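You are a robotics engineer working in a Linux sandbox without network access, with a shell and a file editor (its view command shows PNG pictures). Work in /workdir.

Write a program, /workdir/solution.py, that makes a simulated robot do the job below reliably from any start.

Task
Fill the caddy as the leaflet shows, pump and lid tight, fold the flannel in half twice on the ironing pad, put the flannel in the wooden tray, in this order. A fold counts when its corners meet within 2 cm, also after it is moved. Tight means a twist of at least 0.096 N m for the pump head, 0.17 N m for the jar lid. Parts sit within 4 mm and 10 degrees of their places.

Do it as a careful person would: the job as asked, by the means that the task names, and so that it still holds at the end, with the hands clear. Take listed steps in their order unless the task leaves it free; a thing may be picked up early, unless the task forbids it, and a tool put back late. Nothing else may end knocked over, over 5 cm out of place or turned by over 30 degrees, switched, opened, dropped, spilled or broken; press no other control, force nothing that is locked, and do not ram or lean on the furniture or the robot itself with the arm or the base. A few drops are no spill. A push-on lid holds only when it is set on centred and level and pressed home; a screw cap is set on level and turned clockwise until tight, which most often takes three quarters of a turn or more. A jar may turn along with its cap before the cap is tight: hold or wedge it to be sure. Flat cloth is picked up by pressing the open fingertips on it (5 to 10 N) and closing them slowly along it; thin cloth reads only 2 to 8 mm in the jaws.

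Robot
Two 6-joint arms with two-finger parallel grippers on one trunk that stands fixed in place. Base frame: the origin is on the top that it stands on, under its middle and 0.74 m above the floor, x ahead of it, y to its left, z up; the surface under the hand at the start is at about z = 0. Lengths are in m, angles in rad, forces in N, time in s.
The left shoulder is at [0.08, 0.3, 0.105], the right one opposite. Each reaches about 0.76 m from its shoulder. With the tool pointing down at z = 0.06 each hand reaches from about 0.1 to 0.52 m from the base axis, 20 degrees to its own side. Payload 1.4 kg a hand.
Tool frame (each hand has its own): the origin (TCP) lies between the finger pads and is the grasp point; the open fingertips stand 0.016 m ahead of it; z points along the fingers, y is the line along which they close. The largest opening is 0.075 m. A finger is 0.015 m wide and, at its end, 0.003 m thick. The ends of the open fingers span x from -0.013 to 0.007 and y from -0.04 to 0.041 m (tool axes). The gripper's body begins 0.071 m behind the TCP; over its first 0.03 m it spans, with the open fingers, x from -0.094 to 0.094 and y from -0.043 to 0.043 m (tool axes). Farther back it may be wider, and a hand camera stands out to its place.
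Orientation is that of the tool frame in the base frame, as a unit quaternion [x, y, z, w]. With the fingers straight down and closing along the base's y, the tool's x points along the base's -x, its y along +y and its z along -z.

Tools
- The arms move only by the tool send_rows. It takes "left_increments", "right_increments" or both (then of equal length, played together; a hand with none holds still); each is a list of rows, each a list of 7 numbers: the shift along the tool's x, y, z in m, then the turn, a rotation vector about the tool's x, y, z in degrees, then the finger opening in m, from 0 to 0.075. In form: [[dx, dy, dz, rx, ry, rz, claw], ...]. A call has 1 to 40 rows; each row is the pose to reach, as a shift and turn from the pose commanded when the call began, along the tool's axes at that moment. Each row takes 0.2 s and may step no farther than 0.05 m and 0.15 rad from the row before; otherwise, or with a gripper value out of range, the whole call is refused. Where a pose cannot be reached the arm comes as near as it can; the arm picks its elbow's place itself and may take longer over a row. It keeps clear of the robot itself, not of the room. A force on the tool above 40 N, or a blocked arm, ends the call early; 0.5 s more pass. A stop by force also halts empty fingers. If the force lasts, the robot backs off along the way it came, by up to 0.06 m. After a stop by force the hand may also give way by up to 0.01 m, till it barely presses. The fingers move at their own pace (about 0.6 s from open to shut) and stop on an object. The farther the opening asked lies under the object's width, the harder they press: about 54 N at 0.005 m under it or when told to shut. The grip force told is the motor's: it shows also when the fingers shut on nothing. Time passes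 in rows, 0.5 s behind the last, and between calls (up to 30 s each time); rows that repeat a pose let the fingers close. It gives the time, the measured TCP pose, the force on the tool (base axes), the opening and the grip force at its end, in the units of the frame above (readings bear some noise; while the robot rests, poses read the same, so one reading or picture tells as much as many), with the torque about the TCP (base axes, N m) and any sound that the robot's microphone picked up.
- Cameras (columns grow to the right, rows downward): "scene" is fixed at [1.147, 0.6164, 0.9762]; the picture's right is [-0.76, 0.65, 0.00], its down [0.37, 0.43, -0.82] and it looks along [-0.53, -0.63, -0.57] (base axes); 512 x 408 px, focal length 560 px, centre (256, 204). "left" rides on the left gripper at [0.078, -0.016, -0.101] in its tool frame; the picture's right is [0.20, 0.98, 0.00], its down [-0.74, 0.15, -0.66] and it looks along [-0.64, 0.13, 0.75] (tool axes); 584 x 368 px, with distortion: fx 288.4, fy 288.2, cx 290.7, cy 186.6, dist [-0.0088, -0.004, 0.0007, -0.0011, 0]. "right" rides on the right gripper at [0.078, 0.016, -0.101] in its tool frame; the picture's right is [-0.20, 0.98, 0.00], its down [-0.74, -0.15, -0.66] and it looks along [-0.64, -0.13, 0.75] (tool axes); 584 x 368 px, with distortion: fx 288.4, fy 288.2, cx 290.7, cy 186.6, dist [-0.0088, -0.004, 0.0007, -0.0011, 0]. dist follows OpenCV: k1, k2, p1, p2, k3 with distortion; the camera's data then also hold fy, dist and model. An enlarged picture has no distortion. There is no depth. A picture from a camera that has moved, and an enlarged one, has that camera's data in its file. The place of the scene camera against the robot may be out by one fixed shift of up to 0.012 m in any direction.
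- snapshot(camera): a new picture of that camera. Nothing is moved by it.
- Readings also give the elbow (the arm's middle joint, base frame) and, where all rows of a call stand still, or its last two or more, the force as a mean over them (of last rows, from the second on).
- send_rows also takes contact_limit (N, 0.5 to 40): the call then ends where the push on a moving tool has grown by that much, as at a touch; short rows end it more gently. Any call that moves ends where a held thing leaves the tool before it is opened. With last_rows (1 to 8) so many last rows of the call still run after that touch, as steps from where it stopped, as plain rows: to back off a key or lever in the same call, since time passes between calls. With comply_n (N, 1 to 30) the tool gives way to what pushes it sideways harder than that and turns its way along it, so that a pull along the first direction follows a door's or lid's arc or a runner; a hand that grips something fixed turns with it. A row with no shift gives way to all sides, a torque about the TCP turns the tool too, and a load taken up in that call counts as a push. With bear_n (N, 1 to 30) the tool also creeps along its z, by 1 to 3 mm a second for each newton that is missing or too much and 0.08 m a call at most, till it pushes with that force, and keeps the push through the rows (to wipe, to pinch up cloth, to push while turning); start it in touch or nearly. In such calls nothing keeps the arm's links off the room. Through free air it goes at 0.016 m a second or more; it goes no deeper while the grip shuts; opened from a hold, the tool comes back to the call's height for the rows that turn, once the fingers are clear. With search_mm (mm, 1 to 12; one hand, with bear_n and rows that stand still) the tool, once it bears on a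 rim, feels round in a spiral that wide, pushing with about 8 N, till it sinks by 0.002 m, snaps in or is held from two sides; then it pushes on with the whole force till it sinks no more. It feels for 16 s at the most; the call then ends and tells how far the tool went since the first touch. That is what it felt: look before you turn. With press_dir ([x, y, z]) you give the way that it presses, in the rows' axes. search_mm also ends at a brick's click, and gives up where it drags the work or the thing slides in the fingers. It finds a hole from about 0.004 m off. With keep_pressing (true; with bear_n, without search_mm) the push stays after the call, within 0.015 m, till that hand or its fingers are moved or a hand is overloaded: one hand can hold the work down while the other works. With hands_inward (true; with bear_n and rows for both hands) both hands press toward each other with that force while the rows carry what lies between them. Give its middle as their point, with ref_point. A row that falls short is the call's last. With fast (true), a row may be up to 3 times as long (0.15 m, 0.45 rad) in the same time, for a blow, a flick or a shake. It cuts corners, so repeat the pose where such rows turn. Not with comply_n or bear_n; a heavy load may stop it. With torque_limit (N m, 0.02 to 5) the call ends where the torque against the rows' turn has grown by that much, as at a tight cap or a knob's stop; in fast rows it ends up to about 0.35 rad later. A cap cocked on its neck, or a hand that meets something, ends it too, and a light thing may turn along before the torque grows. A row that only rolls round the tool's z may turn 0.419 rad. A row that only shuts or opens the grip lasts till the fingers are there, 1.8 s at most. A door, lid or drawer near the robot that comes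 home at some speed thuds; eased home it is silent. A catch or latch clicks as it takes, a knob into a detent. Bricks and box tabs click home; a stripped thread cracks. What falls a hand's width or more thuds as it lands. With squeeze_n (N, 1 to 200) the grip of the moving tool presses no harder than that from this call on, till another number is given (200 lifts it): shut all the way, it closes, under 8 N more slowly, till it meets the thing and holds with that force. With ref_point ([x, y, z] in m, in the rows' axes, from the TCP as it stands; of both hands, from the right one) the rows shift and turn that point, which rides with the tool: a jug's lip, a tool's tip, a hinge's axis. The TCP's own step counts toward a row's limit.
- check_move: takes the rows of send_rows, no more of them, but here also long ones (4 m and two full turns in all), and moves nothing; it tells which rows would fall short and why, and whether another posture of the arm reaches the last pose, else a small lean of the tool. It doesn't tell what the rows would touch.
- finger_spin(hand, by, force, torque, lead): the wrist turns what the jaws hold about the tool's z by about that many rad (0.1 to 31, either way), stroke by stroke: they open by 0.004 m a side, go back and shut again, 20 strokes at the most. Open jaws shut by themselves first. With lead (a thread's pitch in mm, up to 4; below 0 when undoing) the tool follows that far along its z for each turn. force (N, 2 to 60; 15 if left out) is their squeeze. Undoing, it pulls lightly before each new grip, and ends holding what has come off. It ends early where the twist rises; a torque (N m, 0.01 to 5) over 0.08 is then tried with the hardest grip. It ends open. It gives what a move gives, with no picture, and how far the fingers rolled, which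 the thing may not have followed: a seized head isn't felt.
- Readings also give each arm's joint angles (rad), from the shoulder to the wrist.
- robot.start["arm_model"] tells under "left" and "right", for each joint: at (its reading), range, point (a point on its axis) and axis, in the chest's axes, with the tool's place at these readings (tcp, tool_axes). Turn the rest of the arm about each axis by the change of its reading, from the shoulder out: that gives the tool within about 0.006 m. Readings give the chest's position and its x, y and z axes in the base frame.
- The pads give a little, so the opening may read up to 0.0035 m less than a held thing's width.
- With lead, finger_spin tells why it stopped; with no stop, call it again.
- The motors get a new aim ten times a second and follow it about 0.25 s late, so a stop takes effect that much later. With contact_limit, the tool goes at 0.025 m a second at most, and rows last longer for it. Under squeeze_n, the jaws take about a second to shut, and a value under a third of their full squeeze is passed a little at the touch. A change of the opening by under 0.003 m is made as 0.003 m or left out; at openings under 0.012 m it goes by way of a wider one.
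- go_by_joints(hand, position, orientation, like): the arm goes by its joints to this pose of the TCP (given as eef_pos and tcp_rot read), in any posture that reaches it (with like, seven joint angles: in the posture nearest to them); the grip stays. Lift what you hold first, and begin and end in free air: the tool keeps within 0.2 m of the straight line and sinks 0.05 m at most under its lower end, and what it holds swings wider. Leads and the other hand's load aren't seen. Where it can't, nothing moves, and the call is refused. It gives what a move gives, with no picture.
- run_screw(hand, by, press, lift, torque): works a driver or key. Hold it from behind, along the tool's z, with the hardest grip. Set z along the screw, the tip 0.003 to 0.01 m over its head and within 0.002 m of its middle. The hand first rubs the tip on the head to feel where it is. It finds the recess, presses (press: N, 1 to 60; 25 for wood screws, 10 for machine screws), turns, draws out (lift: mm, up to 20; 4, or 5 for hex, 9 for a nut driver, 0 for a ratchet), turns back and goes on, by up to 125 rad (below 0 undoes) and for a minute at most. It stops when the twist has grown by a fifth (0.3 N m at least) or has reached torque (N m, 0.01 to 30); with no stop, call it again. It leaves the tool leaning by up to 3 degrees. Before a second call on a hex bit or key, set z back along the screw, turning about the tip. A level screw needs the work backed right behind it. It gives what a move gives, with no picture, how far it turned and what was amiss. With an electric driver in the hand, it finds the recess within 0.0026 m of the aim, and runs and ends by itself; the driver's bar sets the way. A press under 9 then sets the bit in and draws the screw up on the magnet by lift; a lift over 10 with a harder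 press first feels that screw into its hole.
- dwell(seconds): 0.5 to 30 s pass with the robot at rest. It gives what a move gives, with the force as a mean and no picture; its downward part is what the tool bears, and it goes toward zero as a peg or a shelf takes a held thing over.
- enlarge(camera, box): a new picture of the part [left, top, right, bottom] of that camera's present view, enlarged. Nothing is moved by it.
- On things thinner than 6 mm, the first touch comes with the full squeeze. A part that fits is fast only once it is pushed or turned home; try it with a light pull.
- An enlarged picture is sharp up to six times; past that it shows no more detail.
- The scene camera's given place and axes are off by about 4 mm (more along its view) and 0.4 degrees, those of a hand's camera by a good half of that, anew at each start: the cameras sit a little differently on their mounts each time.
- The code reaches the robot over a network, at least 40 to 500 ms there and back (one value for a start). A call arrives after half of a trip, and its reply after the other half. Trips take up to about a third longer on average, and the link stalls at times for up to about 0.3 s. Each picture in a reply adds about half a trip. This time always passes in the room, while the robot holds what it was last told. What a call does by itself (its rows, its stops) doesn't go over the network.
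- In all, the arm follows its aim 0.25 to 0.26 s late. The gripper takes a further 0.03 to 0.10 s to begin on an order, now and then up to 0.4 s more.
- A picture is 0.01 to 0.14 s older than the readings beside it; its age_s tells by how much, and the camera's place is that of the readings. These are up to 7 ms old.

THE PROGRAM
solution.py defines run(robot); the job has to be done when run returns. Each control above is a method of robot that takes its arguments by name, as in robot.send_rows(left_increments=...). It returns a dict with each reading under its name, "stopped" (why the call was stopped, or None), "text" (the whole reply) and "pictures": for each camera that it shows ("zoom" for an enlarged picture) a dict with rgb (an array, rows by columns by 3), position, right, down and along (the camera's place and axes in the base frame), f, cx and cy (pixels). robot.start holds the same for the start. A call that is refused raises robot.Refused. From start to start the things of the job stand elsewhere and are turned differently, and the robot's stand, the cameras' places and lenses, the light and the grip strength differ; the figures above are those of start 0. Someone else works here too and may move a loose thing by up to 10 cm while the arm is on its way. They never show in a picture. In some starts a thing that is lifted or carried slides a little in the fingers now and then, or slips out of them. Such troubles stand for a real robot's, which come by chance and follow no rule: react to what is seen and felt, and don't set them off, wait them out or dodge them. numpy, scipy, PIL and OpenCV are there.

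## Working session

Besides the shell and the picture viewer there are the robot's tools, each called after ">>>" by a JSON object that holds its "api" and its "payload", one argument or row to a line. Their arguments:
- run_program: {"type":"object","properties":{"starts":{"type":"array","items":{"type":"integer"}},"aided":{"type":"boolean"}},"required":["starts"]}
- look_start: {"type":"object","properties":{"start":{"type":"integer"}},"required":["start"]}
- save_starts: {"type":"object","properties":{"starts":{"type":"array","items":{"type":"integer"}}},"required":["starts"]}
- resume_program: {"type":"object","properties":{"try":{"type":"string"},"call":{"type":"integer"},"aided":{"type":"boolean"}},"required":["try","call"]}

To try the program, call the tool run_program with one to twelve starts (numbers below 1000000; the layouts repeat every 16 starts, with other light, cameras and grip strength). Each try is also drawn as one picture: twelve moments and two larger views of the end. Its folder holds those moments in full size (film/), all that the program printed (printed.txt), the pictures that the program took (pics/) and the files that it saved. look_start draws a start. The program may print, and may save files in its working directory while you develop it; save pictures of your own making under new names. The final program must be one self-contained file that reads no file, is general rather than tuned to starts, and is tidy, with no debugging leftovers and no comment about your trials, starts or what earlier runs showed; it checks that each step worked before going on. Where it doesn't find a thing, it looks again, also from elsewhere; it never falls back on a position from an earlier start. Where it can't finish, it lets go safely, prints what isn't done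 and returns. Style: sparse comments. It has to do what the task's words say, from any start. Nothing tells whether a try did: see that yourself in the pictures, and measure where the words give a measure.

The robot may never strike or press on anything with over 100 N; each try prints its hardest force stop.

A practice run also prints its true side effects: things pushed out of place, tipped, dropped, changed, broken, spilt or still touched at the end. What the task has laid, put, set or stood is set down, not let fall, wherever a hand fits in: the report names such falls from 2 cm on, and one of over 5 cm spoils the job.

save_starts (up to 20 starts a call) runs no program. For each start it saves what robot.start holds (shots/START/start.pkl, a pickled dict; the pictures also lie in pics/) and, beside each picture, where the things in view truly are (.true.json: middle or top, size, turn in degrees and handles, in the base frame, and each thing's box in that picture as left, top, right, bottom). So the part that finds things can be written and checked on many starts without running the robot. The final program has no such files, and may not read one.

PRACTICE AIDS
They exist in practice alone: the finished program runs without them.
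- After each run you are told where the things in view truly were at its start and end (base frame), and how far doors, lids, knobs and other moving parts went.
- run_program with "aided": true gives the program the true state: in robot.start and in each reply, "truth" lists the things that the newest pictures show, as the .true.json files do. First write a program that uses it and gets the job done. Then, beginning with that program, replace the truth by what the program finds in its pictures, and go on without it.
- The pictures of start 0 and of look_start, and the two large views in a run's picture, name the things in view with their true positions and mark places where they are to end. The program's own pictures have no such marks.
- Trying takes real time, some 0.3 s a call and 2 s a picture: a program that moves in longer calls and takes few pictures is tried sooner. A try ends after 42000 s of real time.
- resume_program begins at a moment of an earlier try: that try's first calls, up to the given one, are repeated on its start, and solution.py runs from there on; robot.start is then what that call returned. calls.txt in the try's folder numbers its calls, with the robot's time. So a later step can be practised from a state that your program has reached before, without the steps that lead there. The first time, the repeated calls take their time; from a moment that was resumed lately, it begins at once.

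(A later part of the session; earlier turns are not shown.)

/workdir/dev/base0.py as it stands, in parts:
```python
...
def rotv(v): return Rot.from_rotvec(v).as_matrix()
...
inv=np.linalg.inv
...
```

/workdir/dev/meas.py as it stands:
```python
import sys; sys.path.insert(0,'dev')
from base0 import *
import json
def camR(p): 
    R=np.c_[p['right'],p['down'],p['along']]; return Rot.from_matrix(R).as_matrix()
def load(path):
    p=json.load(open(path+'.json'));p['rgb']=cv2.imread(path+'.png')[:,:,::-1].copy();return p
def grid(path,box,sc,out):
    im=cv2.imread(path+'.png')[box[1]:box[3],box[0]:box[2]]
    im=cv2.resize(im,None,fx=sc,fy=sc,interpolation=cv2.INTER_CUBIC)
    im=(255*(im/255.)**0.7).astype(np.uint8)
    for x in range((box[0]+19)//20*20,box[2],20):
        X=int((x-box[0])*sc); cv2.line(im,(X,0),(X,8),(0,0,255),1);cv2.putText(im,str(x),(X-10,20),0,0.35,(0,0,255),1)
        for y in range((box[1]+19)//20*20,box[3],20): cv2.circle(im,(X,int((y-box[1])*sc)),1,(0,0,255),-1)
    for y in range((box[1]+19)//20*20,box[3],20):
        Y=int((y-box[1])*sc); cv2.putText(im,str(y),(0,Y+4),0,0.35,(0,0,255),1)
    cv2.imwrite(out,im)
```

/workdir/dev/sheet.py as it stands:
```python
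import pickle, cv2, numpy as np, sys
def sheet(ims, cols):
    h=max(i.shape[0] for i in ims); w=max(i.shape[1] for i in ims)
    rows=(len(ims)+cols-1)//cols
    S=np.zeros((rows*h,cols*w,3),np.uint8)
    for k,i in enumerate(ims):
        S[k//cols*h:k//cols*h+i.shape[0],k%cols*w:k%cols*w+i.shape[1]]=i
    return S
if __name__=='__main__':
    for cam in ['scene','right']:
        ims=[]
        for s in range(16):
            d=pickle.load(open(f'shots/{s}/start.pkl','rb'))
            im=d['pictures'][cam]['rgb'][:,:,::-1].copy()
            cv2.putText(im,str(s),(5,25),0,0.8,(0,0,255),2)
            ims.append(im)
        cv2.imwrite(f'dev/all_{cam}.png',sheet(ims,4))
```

View /workdir/dev/v.png

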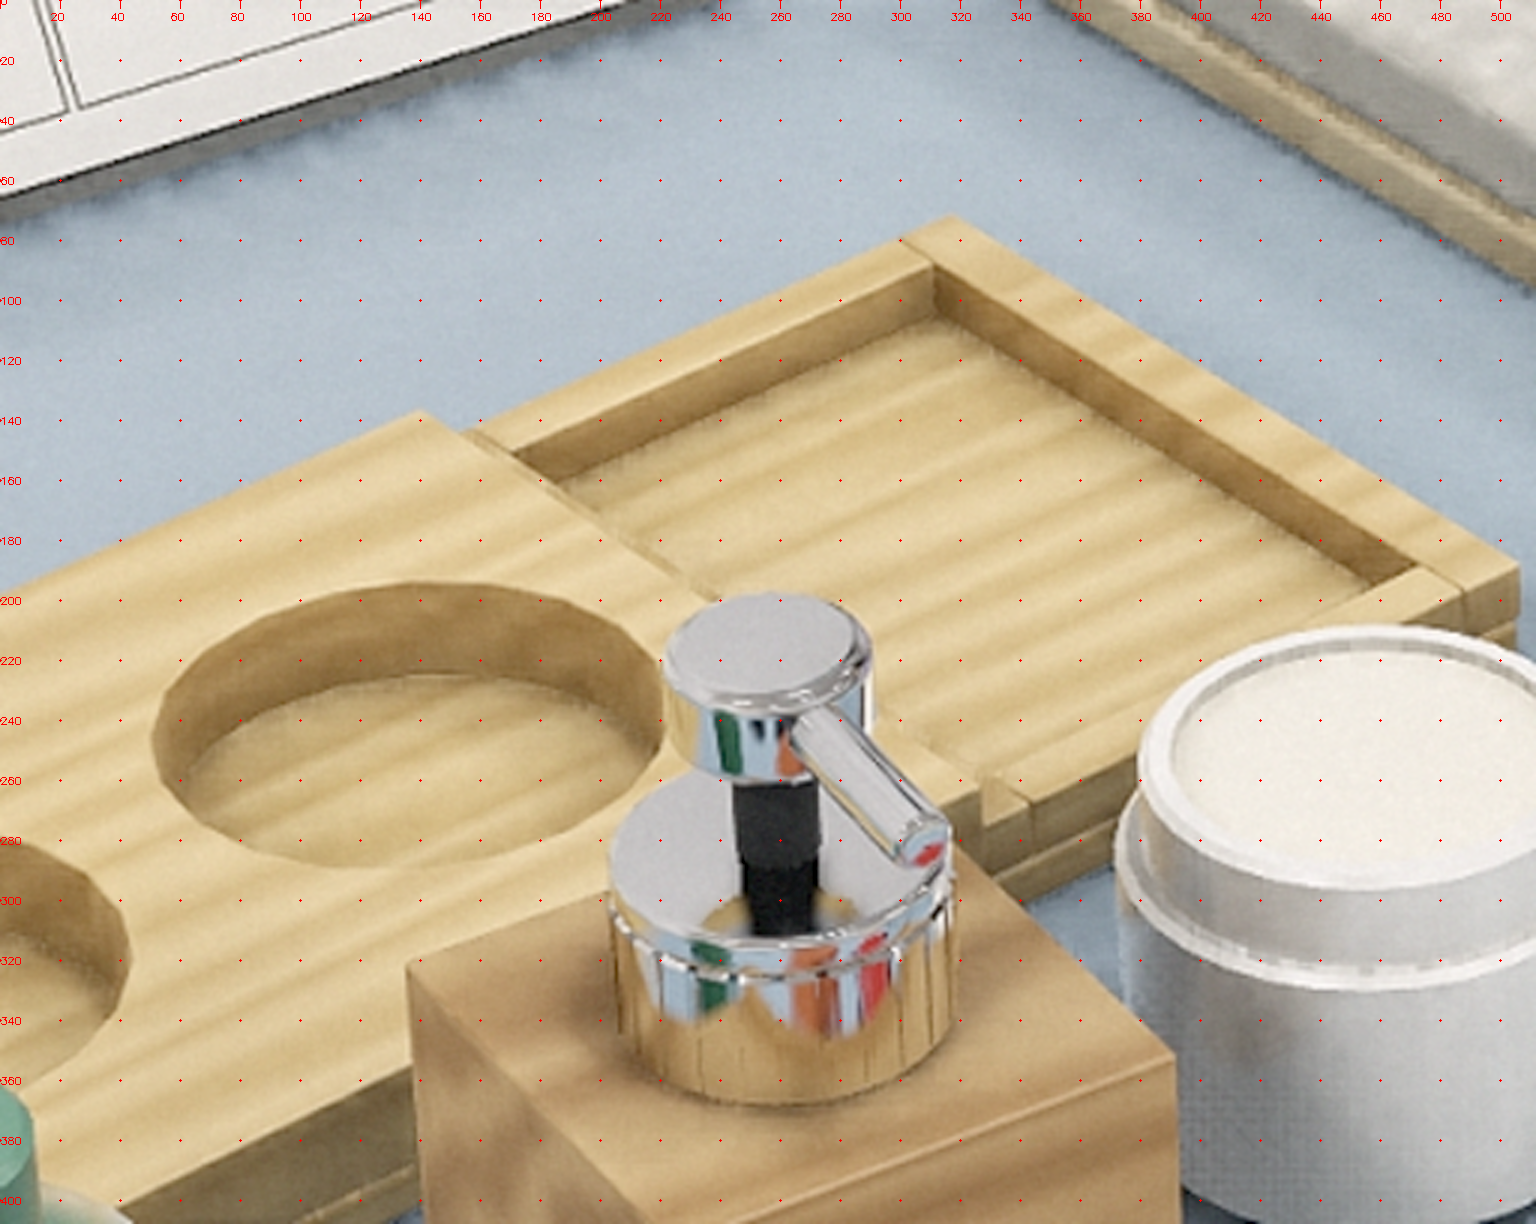

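View /workdir/dev/v1.png

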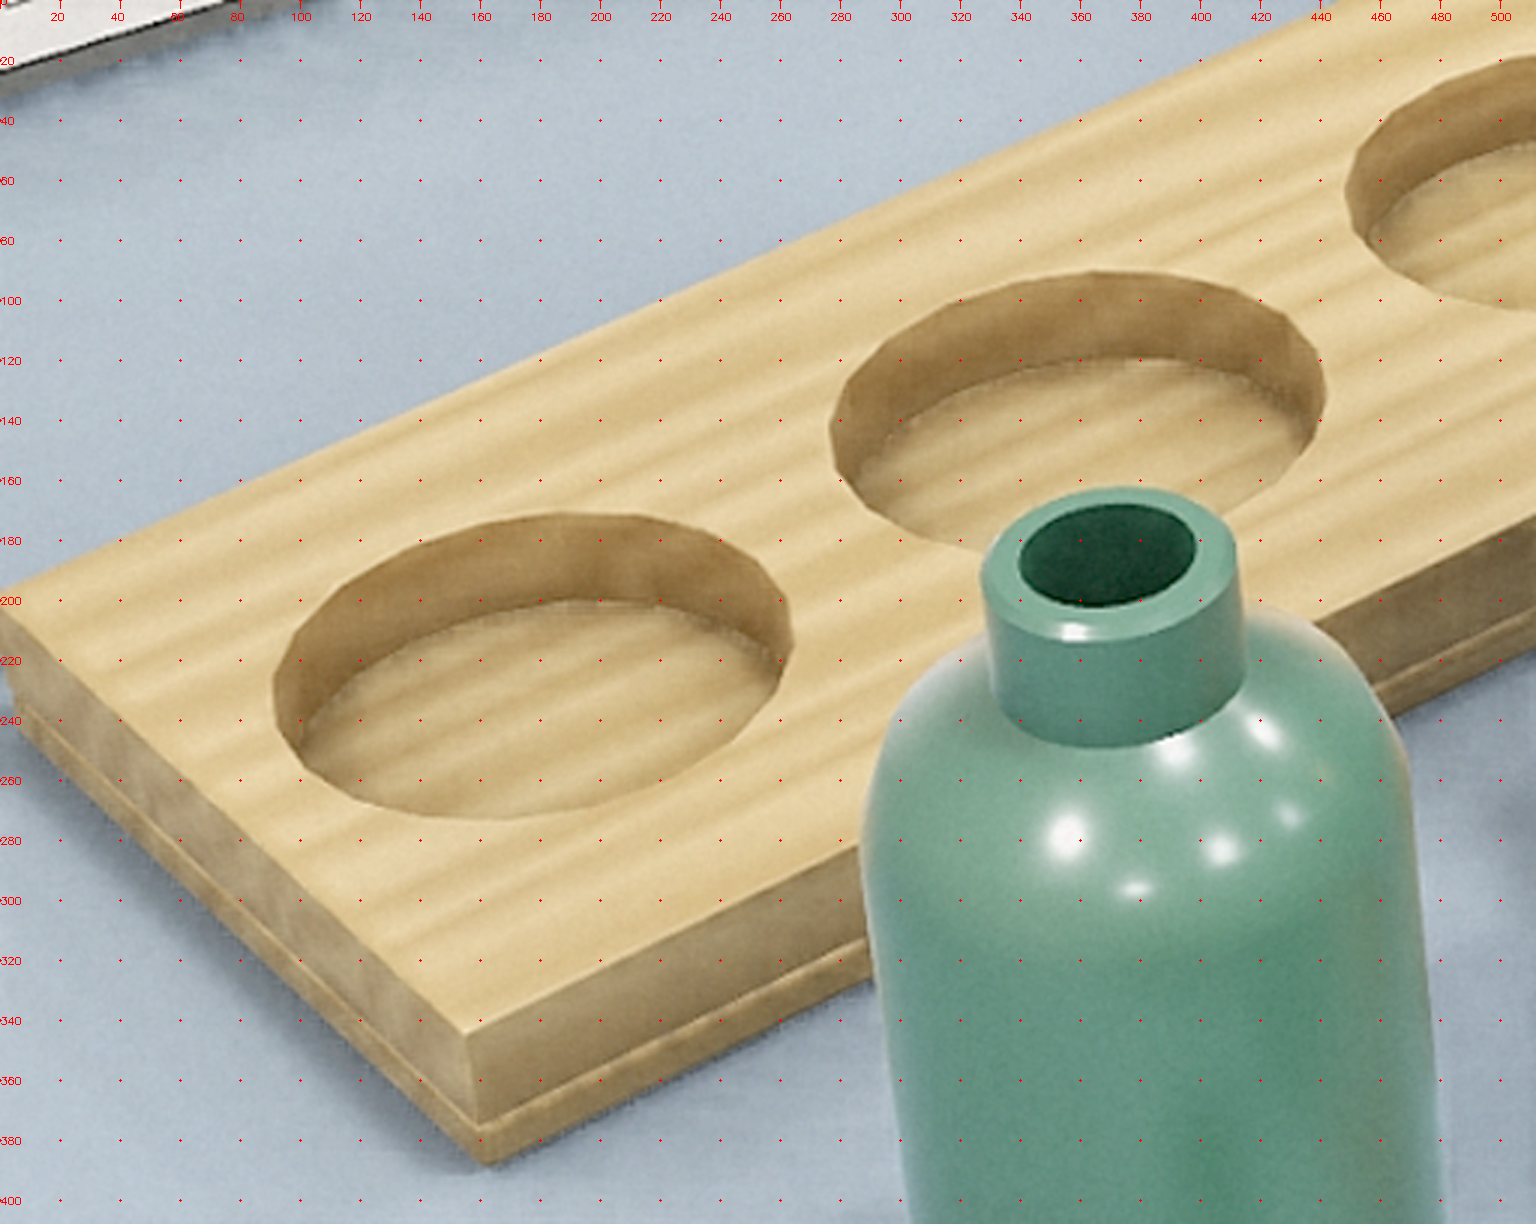

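```bash
cd /workdir; cat > dev/m1.py <<'E'
import sys; sys.path.insert(0,'dev')
from meas import *
from scipy.optimize import least_squares
A=load('runs/004_start3/pics/044_zoom');B=load('runs/004_start3/pics/045_zoom')
def cam(p,x): return rotv(x[:3])@camR(p),np.array(p['position'])+x[3:6]
def pr(p,x,X):
    R,t=cam(p,x);d=(np.array(X)-t)@R;return np.array([p['cx'],p['cy']])+p['f']*d[:2]/d[2]
def bp(p,x,uv,z):
    R,t=cam(p,x);d=R@np.array([(uv[0]-p['cx'])/p['f'],(uv[1]-p['cy'])/p['f'],1]);return t+d*(z-t[2])/d[2]
c,s=np.cos(np.radians(81)),np.sin(np.radians(81))
def blk(a,b): return [0.336+0.026*(a*c-b*s),-0.617+0.026*(a*s+b*c),0.054]
def res(x):
    r=[pr(A,x,[0.278,-0.753,0.018])-np.array([467,1033])/3,pr(A,x,[0.278,-0.753,0.0003])-np.array([490,1165])/3,
       pr(B,x,[0.182,-0.477,x[6]])-np.array([952,215])/3,pr(B,x,[0.278,-0.477,x[6]])-np.array([1519,567])/3,
       pr(B,x,[0.182,x[7],0.018])-np.array([420,408])/3,pr(B,x,[0.278,x[7],0.018])-np.array([982,790])/3,
       0.5*(pr(A,x,[0.351,-0.719,0.098])-np.array([1108,557])/3),0.5*(pr(B,x,blk(-1,1))-np.array([405,963])/3),0.5*(pr(B,x,blk(1,-1))-np.array([1174,1055])/3),x[:3]/0.007,x[3:6]/0.008]
    return np.concatenate(r)
o=least_squares(res,[0,0,0,0,0,0,0.012,-0.55]);x=o.x;print(x,o.fun)
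np.save('dev/cam3.npy',x[:6])
C=np.array([0.23,-0.615,0])
for n,P,pts,z in [('w1',A,[(272,690),(795,640),(570,511),(490,819),(400,548),(700,770)],0.018),('w2',A,[(828,430),(1327,390),(1110,270),(900,530),(1260,490),(950,305)],0.018),('w3',B,[(151,735),(420,580),(400,868),(250,615),(620,785),(600,625)],0.018)]:
    X=np.array([bp(P,x,np.array(u)/3,z)-C for u in pts])
    f=least_squares(lambda v:np.hypot(X[:,0]-v[0],X[:,1]-v[1])-v[2],[*X.mean(0)[:2],0.025]);print(n,f.x*1000,f.fun*1000)
for u in [(935,265),(1420,565),(513,455),(1030,797)]: print(u,(bp(B,x,np.array(u)/3,x[6])-C)*1000)
for z in (0.004,0.005,0.006,0.007): print(z,(bp(B,x,np.array((938,317))/3,z)-C)*1000,(bp(A,x,np.array((478,1125))/3,z)-C)*1000)
E
python3 dev/m1.py
```

```text
[ 0.0033  0.0012  0.0033  0.007  -0.0128  0.0026  0.013  -0.5493] [ 0.2807 -1.3937 -0.2536  1.7402  0.1214 -0.0893  0.2961  0.0793  0.1634  0.141  -0.462  -0.749   0.3219  0.0911 -0.488  -0.357  -0.0953  0.8017  0.4664  0.165   0.4747  0.8713 -1.5996  0.3275]
w1 [   0.6431 -102.6682   26.4599] [ 0.0215 -0.2415 -0.2447 -0.4704  0.3102  0.6249]
w2 [  0.3009 -36.7255  26.1954] [ 0.0695  0.2778  0.1436  0.1755 -0.3612 -0.3052]
w3 [-0.7901 29.248  25.961 ] [-0.5513  0.14    0.3094  0.4603 -0.0165 -0.3419]
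(935, 265) [-40.884  129.9084  12.9604]
(1420, 565) [ 40.6546 130.4405  12.9604]
(513, 455) [-40.4775  72.0299  12.9604]
(1030, 797) [46.7897 72.8424 12.9604]
0.004 [-43.6536 132.1296   4.    ] [  45.4362 -137.2678    4.    ]
0.005 [-42.3656 131.1539   5.    ] [  46.5759 -137.7949    5.    ]
0.006 [-41.0775 130.1782   6.    ] [  47.7156 -138.3221    6.    ]
0.007 [-39.7895 129.2025   7.    ] [  48.8553 -138.8493    7.    ]
```

```bash
cd /workdir; cat > dev/vis0.py <<'E'
import numpy as np, cv2
from scipy.spatial.transform import Rotation as Rot
from scipy import ndimage
MM=1e-3
def unit(v): return v/np.maximum(np.linalg.norm(v,axis=-1,keepdims=True),1e-12)
def carry(T,P): return P@T[:3,:3].T+T[:3,3]
def ring(r,z,x=0,y=0,bulge=0):
    a=np.linspace(0,2*np.pi,max(16,int(r*2.5)),endpoint=False);c,s=np.cos(a),np.sin(a)
    return np.c_[x+r*c,y+r*s,z+0*a,-s,c,0*a,bulge+0*a]
def line(a,b,bulge=0):
    a,b=np.array(a,float),np.array(b,float);n=max(3,int(np.linalg.norm(b-a)/2.5))
    t=(np.arange(n)[:,None]+0.5)/n
    return np.c_[a+(b-a)*t,np.tile(unit(b-a),(n,1)),np.full(n,bulge)]
def rect(x0,x1,y0,y1,z,bulge=0):
    c=[(x0,y0,z),(x1,y0,z),(x1,y1,z),(x0,y1,z)]
    return np.vstack([line(c[i-1],c[i],bulge) for i in range(4)])
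def side(r,z0,z1): return line((0,0,z0),(0,0,z1),r)
def posts(x0,x1,y0,y1,z0,z1,bulge=0): return np.vstack([line((x,y,z0),(x,y,z1),bulge) for x in (x0,x1) for y in (y0,y1)])
def cyl(r,z0,z1,x=0,y=0,round_=0):
    def d(P):
        a=np.hypot(P[...,0]-x,P[...,1]-y)-r+round_;b=abs(P[...,2]-(z0+z1)/2)-(z1-z0)/2+round_
        return np.hypot(np.maximum(a,0),np.maximum(b,0))+np.minimum(np.maximum(a,b),0)-round_
    return d
def box(x0,x1,y0,y1,z0,z1,round_=0):
    c=np.array([x0+x1,y0+y1,z0+z1])/2;h=np.array([x1-x0,y1-y0,z1-z0])/2-round_
    def d(P):
        q=abs(P-c)-h
        return np.linalg.norm(np.maximum(q,0),axis=-1)+np.minimum(q.max(-1),0)-round_
    return d
class Shape:
    def __init__(s,solids,holes,edges):
        s.solids,s.holes=solids,holes
        s.ids=np.concatenate([np.full(len(e),i) for i,e in enumerate(edges)])
        e=np.vstack(edges);b=e[:,6]>0
        s.ids=np.r_[s.ids,s.ids[b]]
        e=np.vstack([e,e[b]*[1,1,1,1,1,1,-1]])
        s.P,s.T,s.bulge=e[:,:3]*MM,e[:,3:6],e[:,6]*MM
        s.mid=(s.P.min(0)+s.P.max(0))/2;s.reach=(np.linalg.norm(s.P-s.mid,axis=1)+abs(s.bulge)).max()+2*MM
    def dist(s,P):
        P=P/MM;d=np.min([f(P) for f in s.solids],0)
        for f in s.holes: d=np.maximum(d,-f(P))
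        return d*MM
    def outline(s,eye):
        v=eye-s.P;v=v-s.T*(v*s.T).sum(1)[:,None];d=np.linalg.norm(v,axis=1)
        k=np.clip(abs(s.bulge)/d,0,1);v=v/d[:,None]
        return s.P+(s.bulge*np.sqrt(1-k*k))[:,None]*np.cross(s.T,v)+(abs(s.bulge)*k)[:,None]*v
    def hides(s,P,eye,margin):
        v=unit(eye-P);along=((s.mid-P)*v).sum(1)
        off2=((s.mid-P)**2).sum(1)-along**2;R=s.reach+max(margin,0)
        idx=np.flatnonzero((off2<R*R)&(along>-R));hit=np.zeros(len(P),bool)
        half=np.sqrt(R*R-off2[idx]);t=np.maximum(along[idx]-half,0.5*MM);end=along[idx]+half
        while len(idx):
            d=s.dist(P[idx]+v[idx]*t[:,None])-margin
            hit[idx[d<0]]=True;t=t+np.maximum(d,0.7*MM);go=(d>=0)&(t<end)
            idx,t,end=idx[go],t[go],end[go]
        return hit
def shapes(D={}):
    g=lambda k,v:D.setdefault(k,v)
    S={}
    W=[g('w1',-102),g('w2',-36),g('w3',30)];r=g('wr',26.1);st=g('step',66);bx=g('bx',40.5);b0=g('b0',73);b1=g('b1',130.5);bz=g('bz',13);fl=g('fl',6)
    S['caddy']=Shape([box(-48,48,-138,st,0,18),box(-48,48,0,138,0,bz)],[cyl(r,fl,30,0,y) for y in W]+[box(-bx,bx,b0,b1,fl,30)],
        [rect(-48,48,-138,st,18),rect(-48,48,-138,138,0.3),line((-48,st,bz),(-48,138,bz)),line((48,st,bz),(48,138,bz)),line((-48,138,bz),(48,138,bz)),rect(-bx,bx,b0,b1,bz),rect(-bx,bx,b0,b1,fl)]+[ring(r,z,0,y) for y in W for z in (18,fl)])
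    n=g('neck',11.5);ni=g('necki',8);nz=g('neckz',86);sr=g('shr',16);sz=g('shz',69);br=g('bot_r',25);bb=g('bot_b',2)
    S['bottle']=Shape([cyl(br,0,50,round_=bb),cyl(br,20,sz+sr,round_=sr),cyl(n,60,98)],[cyl(ni,60,110)],[side(br,3,sz),ring(br-bb,bb,bulge=bb),ring(br-sr,sz,bulge=sr),ring(n,98),ring(ni,98),side(n,nz,97),ring(n,nz)])
    jr=g('jar_r',25);jz=g('jar_z',32);jn=g('jar_n',23.3);ji=g('jar_i',20.5);jb=g('jar_b',2)
    S['jar']=Shape([cyl(jr,0,jz,round_=1),cyl(jn,10,42)],[cyl(ji,40,50)],[side(jr,3,jz-1),ring(jr-jb,jb,bulge=jb),ring(jr,jz),side(jn,jz+1,41),ring(jn,42),ring(ji,42)])
    hr=g('hol_r',25);hz=g('hol_z',27);hn=g('hol_n',22.3);hi=g('hol_i',20);hf=g('hol_f',26);hb=g('hol_b',2)
    S['holder']=Shape([cyl(hr,0,hz,round_=1),cyl(hn,10,33)],[cyl(hi,hf,50)],[side(hr,3,hz-1),ring(hr-hb,hb,bulge=hb),ring(hr,hz),ring(hn,33),ring(hi,33),ring(hi,hf)])
    tr=g('tea_r',19);tz=g('tea_z',13);ti=g('tea_i',18.3)
    S['tealight']=Shape([cyl(tr,0,tz)],[],[side(tr,1,tz),ring(tr,0),ring(ti,tz)])
    so=g('sh_r',25.5);si=g('sh_i',23.3)
    S['shade']=Shape([cyl(so,0,55)],[cyl(si,-5,60)],[side(so,1,54),ring(so,0),ring(so,55),ring(si,55)])
    lr=g('lid_r',26);lt=g('lid_t',1.5)
    S['lid']=Shape([cyl(lr,0,14,round_=1)],[],[side(lr,1,13),ring(lr,0),ring(lr-lt,14-lt,bulge=lt),ring(lr-lt*0.5,14)])
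    dx=g('dish_x',27.5);dy=g('dish_y',39.5);dw=g('dish_w',4);df=g('dish_f',8)
    S['dish']=Shape([box(-dx,dx,-dy,dy,0,16)],[box(dw-dx,dx-dw,dw-dy,dy-dw,df,30)],[rect(-dx,dx,-dy,dy,16),rect(-dx,dx,-dy,dy,0),posts(-dx,dx,-dy,dy,1,15),rect(dw-dx,dx-dw,dw-dy,dy-dw,16),rect(dw-dx,dx-dw,dw-dy,dy-dw,df)])
    rx=g('rest_x',22.5);ry=g('rest_y',34.5);sw=g('slat',8);rz=g('rest_z',11)
    ys=np.linspace(-ry,ry-sw,6)
    S['rest']=Shape([box(-rx,rx,-ry,ry,0,rz)]+[box(-rx,rx,y,y+sw,5,16) for y in ys],[],[rect(-rx,rx,y,y+sw,16) for y in ys]+[line((x,-ry,0),(x,ry,0)) for x in (-rx,rx)]+[posts(-rx,rx,-ry,ry,1,15)])
    sx=g('soap_x',21);sy=g('soap_y',32.5);sb=g('soap_b',6)
    a=(sb-sx,sx-sb,sb-sy,sy-sb)
    S['soap']=Shape([box(-sx,sx,-sy,sy,0,21,round_=sb)],[],[rect(*a,sb,sb),rect(*a,21-sb,sb),posts(*a,sb,21-sb,sb)])
    S['block']=Shape([box(-26,26,-26,26,0,54)],[],[rect(-26,26,-26,26,54),rect(-26,26,-26,26,0),posts(-26,26,-26,26,1,53)])
    cr=g('col_r',15.3);cz=g('col_z',17);pr=g('head_r',9);pz=g('head_z',30);nz=g('noz_z',35.5);nr=g('noz_r',3.2);sr=g('stem',3.8);ct=g('col_t',14.6)
    S['pump']=Shape([cyl(cr,0,cz),cyl(sr,-47,35),cyl(pr,pz,40),box(0,28.5,-nr,nr,nz-nr,nz+nr,round_=nr*0.9)],[],
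        [side(cr,1,cz-2),ring(cr,0),ring(ct,cz),side(sr,cz+1,pz),side(pr,pz,39),ring(pr,40),ring(pr,pz),line((pr+1,0,nz),(28,0,nz),nr)])
    return S
class View:
    def __init__(s,pic,T=None):
        s.rgb=pic['rgb'];s.f=np.array([pic['f'],pic.get('fy',pic['f'])]);s.c=np.array([pic['cx'],pic['cy']])-0.5
        s.k=np.array(pic.get('dist',np.zeros(5)),float)
        s.T=np.eye(4);s.T[:3,:3]=Rot.from_matrix(np.c_[pic['right'],pic['down'],pic['along']]).as_matrix();s.T[:3,3]=pic['position']
        s.told=s.T.copy()
        s.img=cv2.GaussianBlur(np.log(s.rgb.astype(np.float32)+40),(0,0),0.7);s.h,s.w=s.rgb.shape[:2]
        s.mask=np.zeros((s.h,s.w),bool)
    def project(s,X):
        C=(X-s.T[:3,3])@s.T[:3,:3];x=C[...,:2]/np.maximum(C[...,2:],1e-3)
        r2=np.minimum((x*x).sum(-1,keepdims=True),3);u,v=x[...,:1],x[...,1:];k1,k2,p1,p2=s.k[:4]
        x=x*(1+k1*r2+k2*r2*r2)+np.concatenate([2*p1*u*v+p2*(r2+2*u*u),p1*(r2+2*v*v)+2*p2*u*v],-1)*(r2<3)
        return x*s.f+s.c
    def ray(s,uv):
        uv=np.array(uv,float).reshape(-1,1,2)
        x=cv2.undistortPoints(uv,np.array([[s.f[0],0,s.c[0]],[0,s.f[1],s.c[1]],[0,0,1]]),s.k)[:,0]
        return np.c_[x,np.ones(len(x))]@s.T[:3,:3].T
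    def plane(s,uv,z):
        d=s.ray(uv);return s.T[:3,3]+d*((z-s.T[2,3])/d[:,2:])
    def sample(s,uv):
        sh=uv.shape[:-1];m=uv.reshape(sh[0],-1,2).astype(np.float32)
        return cv2.remap(s.img,m,None,cv2.INTER_LINEAR,borderMode=cv2.BORDER_REPLICATE).reshape(*sh,3)
def visible(view,name,poses,S):
    T=poses[name];sh=S[name];eye=view.T[:3,3];Ti=np.linalg.inv(T);e=carry(Ti,eye)
    L=sh.outline(e);X=carry(T,L);uv=view.project(X)
    ok=(uv[:,0]>3)&(uv[:,0]<view.w-4)&(uv[:,1]>3)&(uv[:,1]<view.h-4)
    idx=np.flatnonzero(ok);idx=idx[~view.mask[uv[idx,1].round().astype(int),uv[idx,0].round().astype(int)]]
    idx=idx[~sh.hides(L[idx],e,-0.3*MM)]
    for o,To in poses.items():
        if o!=name and len(idx):
            Ti=np.linalg.inv(To);idx=idx[~S[o].hides(carry(Ti,X[idx]),carry(Ti,eye),-0.3*MM)]
    return idx
def normals(view,T,sh,idx):
    X=carry(T,sh.outline(carry(np.linalg.inv(T),view.T[:3,3]))[idx]);uv=view.project(X)
    t=unit(view.project(X+sh.T[idx]@T[:3,:3].T*1e-4)-uv)
    return X,uv,np.c_[-t[:,1],t[:,0]]
def profile(view,uv,n,span):
    o=np.arange(-2*span-2,2*span+3)*0.5;t=np.c_[n[:,1],-n[:,0]]
    p=sum(view.sample(uv[:,None]+n[:,None]*o[:,None]+k*t[:,None]) for k in (-1.2,0,1.2))/3
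    return o[1:-1],np.linalg.norm(p[:,2:]-p[:,:-2],axis=-1)
def nearest_edge(view,uv,n,span):
    o,g=profile(view,uv,n,span)
    mid=g[:,1:-1];peak=(mid>=g[:,:-2])&(mid>g[:,2:])
    score=np.where(peak,np.sqrt(mid)*np.exp(-0.5*(o[1:-1]/(0.7*span))**2),0);j=score.argmax(1)+1;i=np.arange(len(j))
    a,b,c=g[i,j-1],g[i,j],g[i,j+1]
    off=o[j]+0.25*(a-c)/np.minimum(a-2*b+c,-1e-6)
    return off,np.where(score.max(1)>0,np.clip((b-0.015)/0.06,0,1),0)
def rotv(v): return Rot.from_rotvec(v).as_matrix()
def nudge(T,d):
    N=T.copy();N[:3,:3]=rotv(d[3:])@T[:3,:3];N[:3,3]+=d[:3];return N
def draw(view,poses,S,sc=2):
    im=cv2.resize(view.rgb[:,:,::-1],None,fx=sc,fy=sc,interpolation=cv2.INTER_CUBIC)
    im=(255*(im/255.)**0.75).astype(np.uint8)
    for n in poses:
        idx=visible(view,n,poses,S)
        if len(idx):
            for u in normals(view,poses[n],S[n],idx)[1]: cv2.circle(im,tuple((((u+0.5)*sc-0.5)*8).round().astype(int)),8,(255,0,255),-1,cv2.LINE_AA,3)
    return im
NAMES={'dispenser bottle':'bottle','hand cream jar':'jar','tealight holder':'holder','red tealight':'tealight','amber glass shade':'shade','soap dish':'dish','slatted soap rest':'rest','honey soap':'soap','jar lid':'lid','bamboo caddy':'caddy','pump block':'block'}
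def flat(x,y,yaw=0,z=0):
    T=np.eye(4);T[:3,:3]=rotv([0,0,yaw]);T[:3,3]=x,y,z;return T
def truth_poses(things):
    P={}
    for t in things:
        n=NAMES.get(t['name'])
        if n: P[n]=flat(*t['centre'][:2],np.radians(t['yaw']-(90 if n=='caddy' else 0)))
        if n=='block': P['pump']=flat(*t['centre'][:2],np.radians(t['yaw']-90),0.054)
    return P
E
cat > dev/m2.py <<'E'
import sys; sys.path.insert(0,'dev')
from meas import *
from vis0 import *
from sheet import sheet
x=np.load('dev/cam3.npy');S=shapes()
P=truth_poses(json.load(open('shots/3/pics/000_scene.true.json'))['things'])
ims=[]
for f in ['runs/003_start3/pics/011_zoom','runs/004_start3/pics/044_zoom','runs/004_start3/pics/045_zoom','runs/004_start3/pics/046_zoom']:
    v=View(load(f));v.T=nudge(v.T,np.r_[x[3:],x[:3]]);ims.append(draw(v,P,S))
cv2.imwrite('dev/v.png',sheet(ims,2))
E
python3 dev/m2.py
```

```text
(no output)
```

View /workdir/dev/v.png

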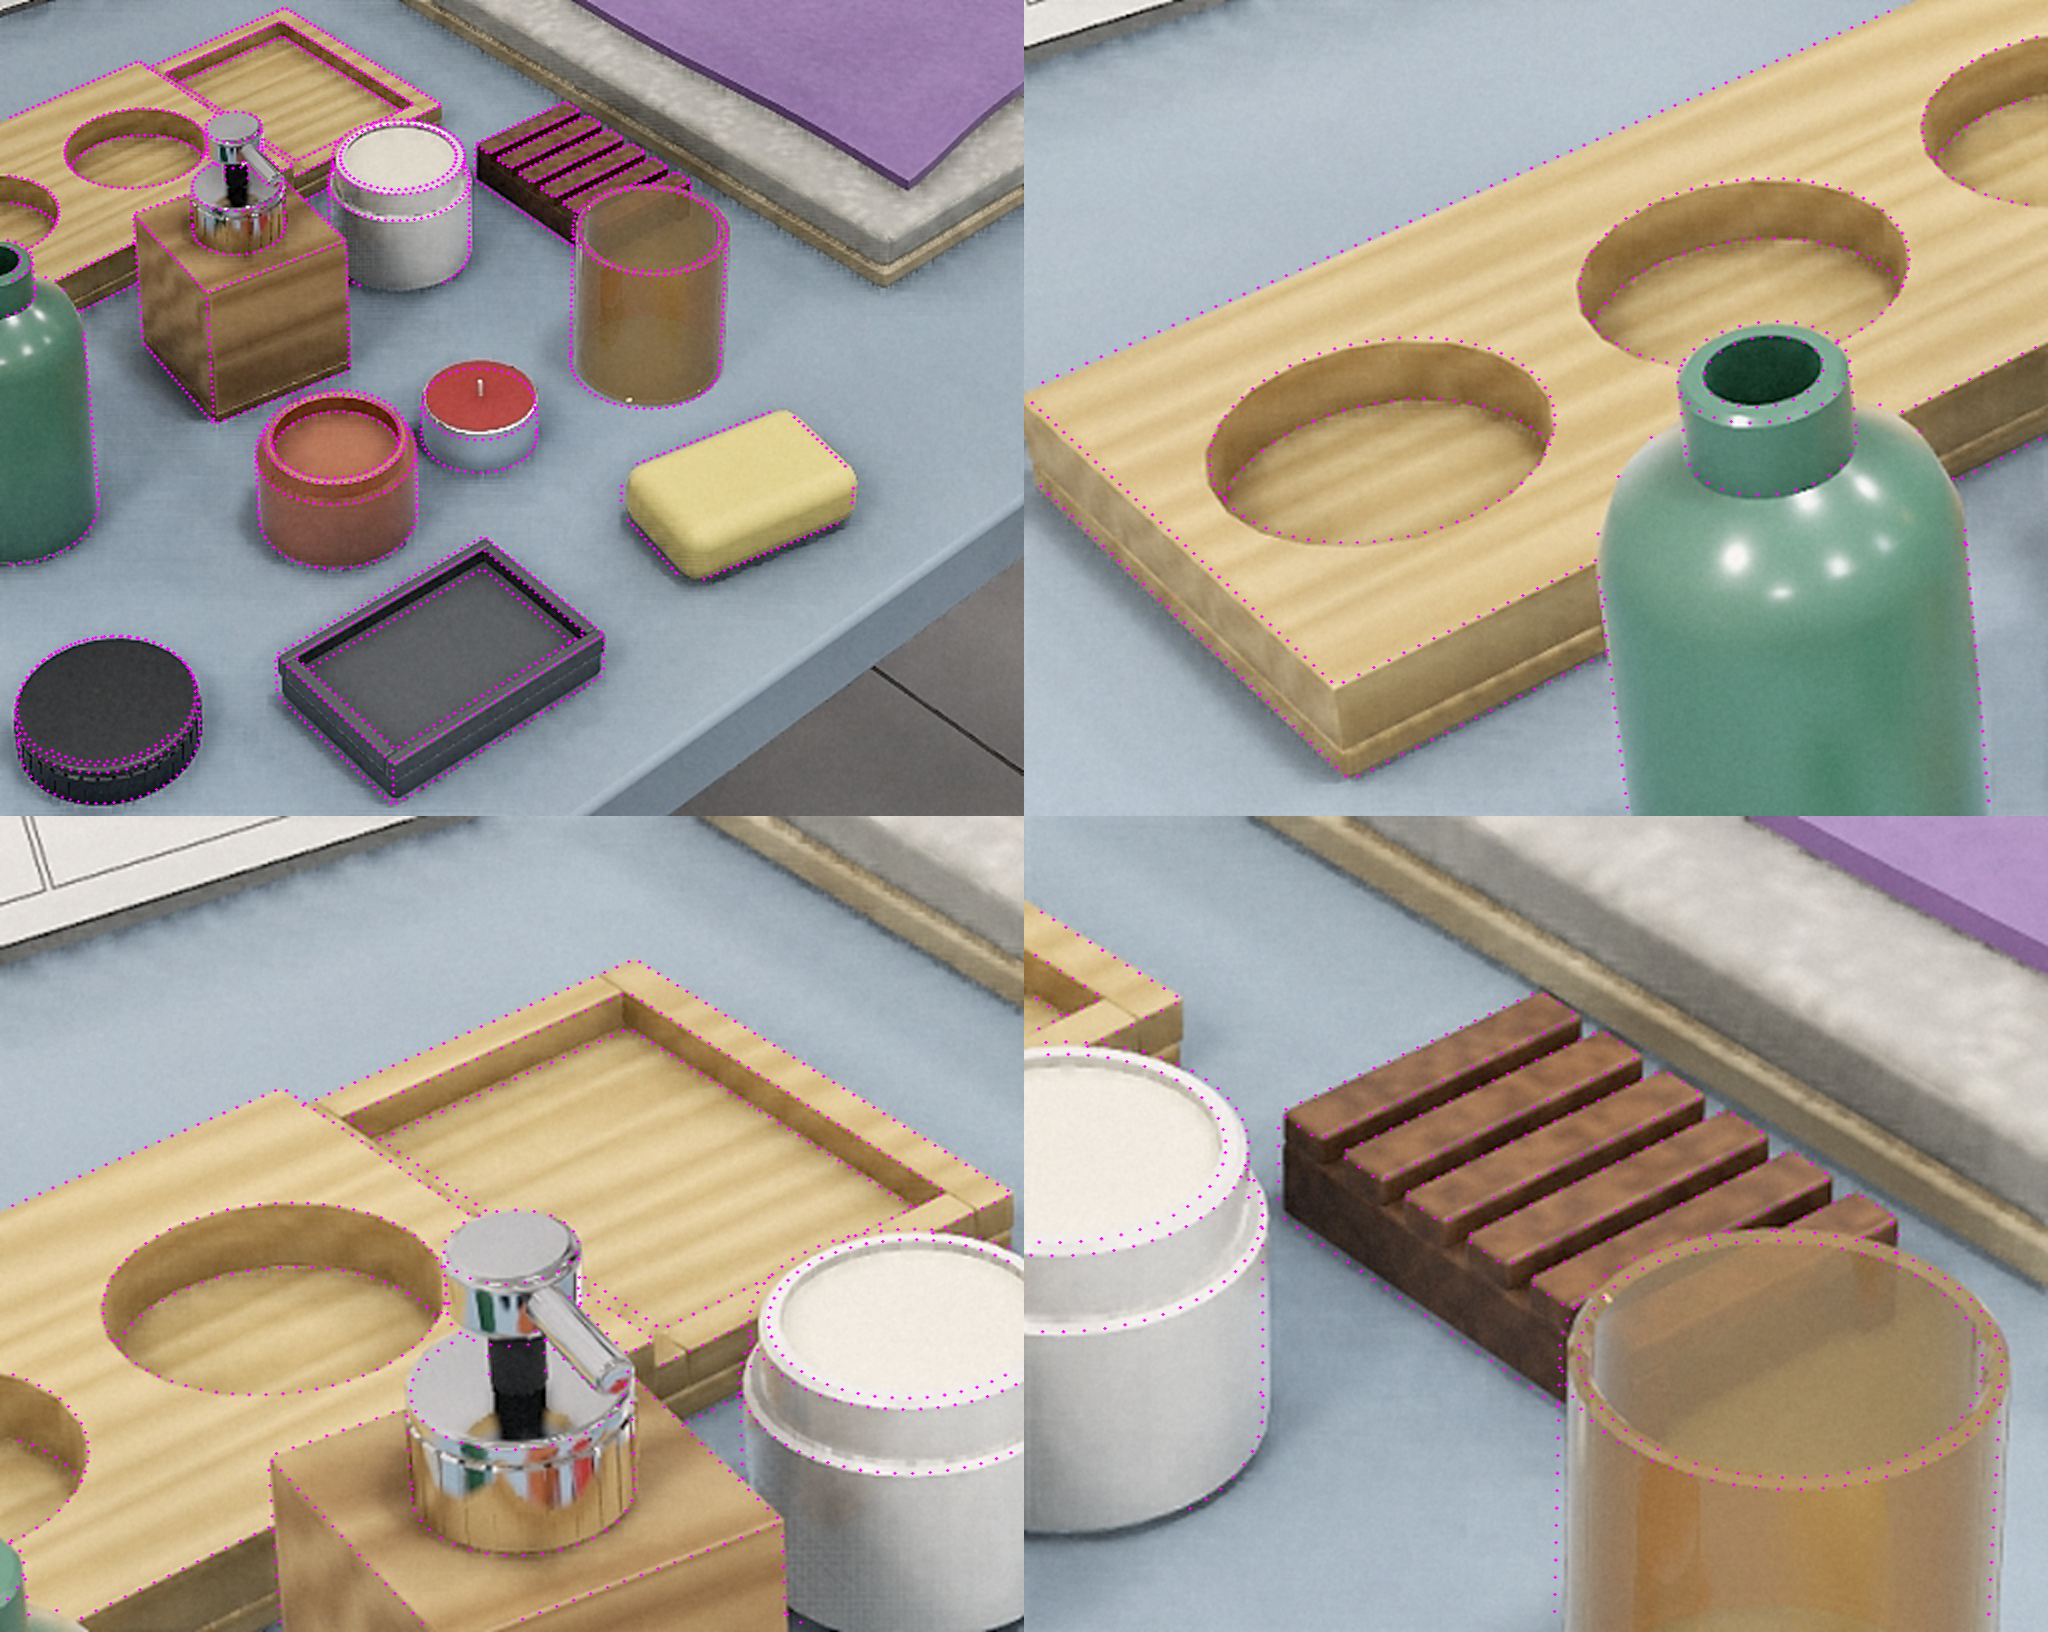

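```bash
cd /workdir; python3 -c "
import sys; sys.path.insert(0,'dev')
from meas import *
grid('runs/004_start3/pics/037_zoom',(80,0,480,380),2.5,'dev/a.png')
grid('runs/004_start3/pics/035_zoom',(100,0,500,380),2.5,'dev/b.png')
grid('runs/004_start3/pics/021_right',(0,100,584,368),3.4,'dev/c.png')
a,b,c=[cv2.imread('dev/%s.png'%k) for k in 'abc']
c=cv2.copyMakeBorder(c,0,0,0,2000-c.shape[1],cv2.BORDER_CONSTANT)
cv2.imwrite('dev/v.png',np.vstack([np.hstack([a,b]),c]))
"
```

```text
(no output)
```

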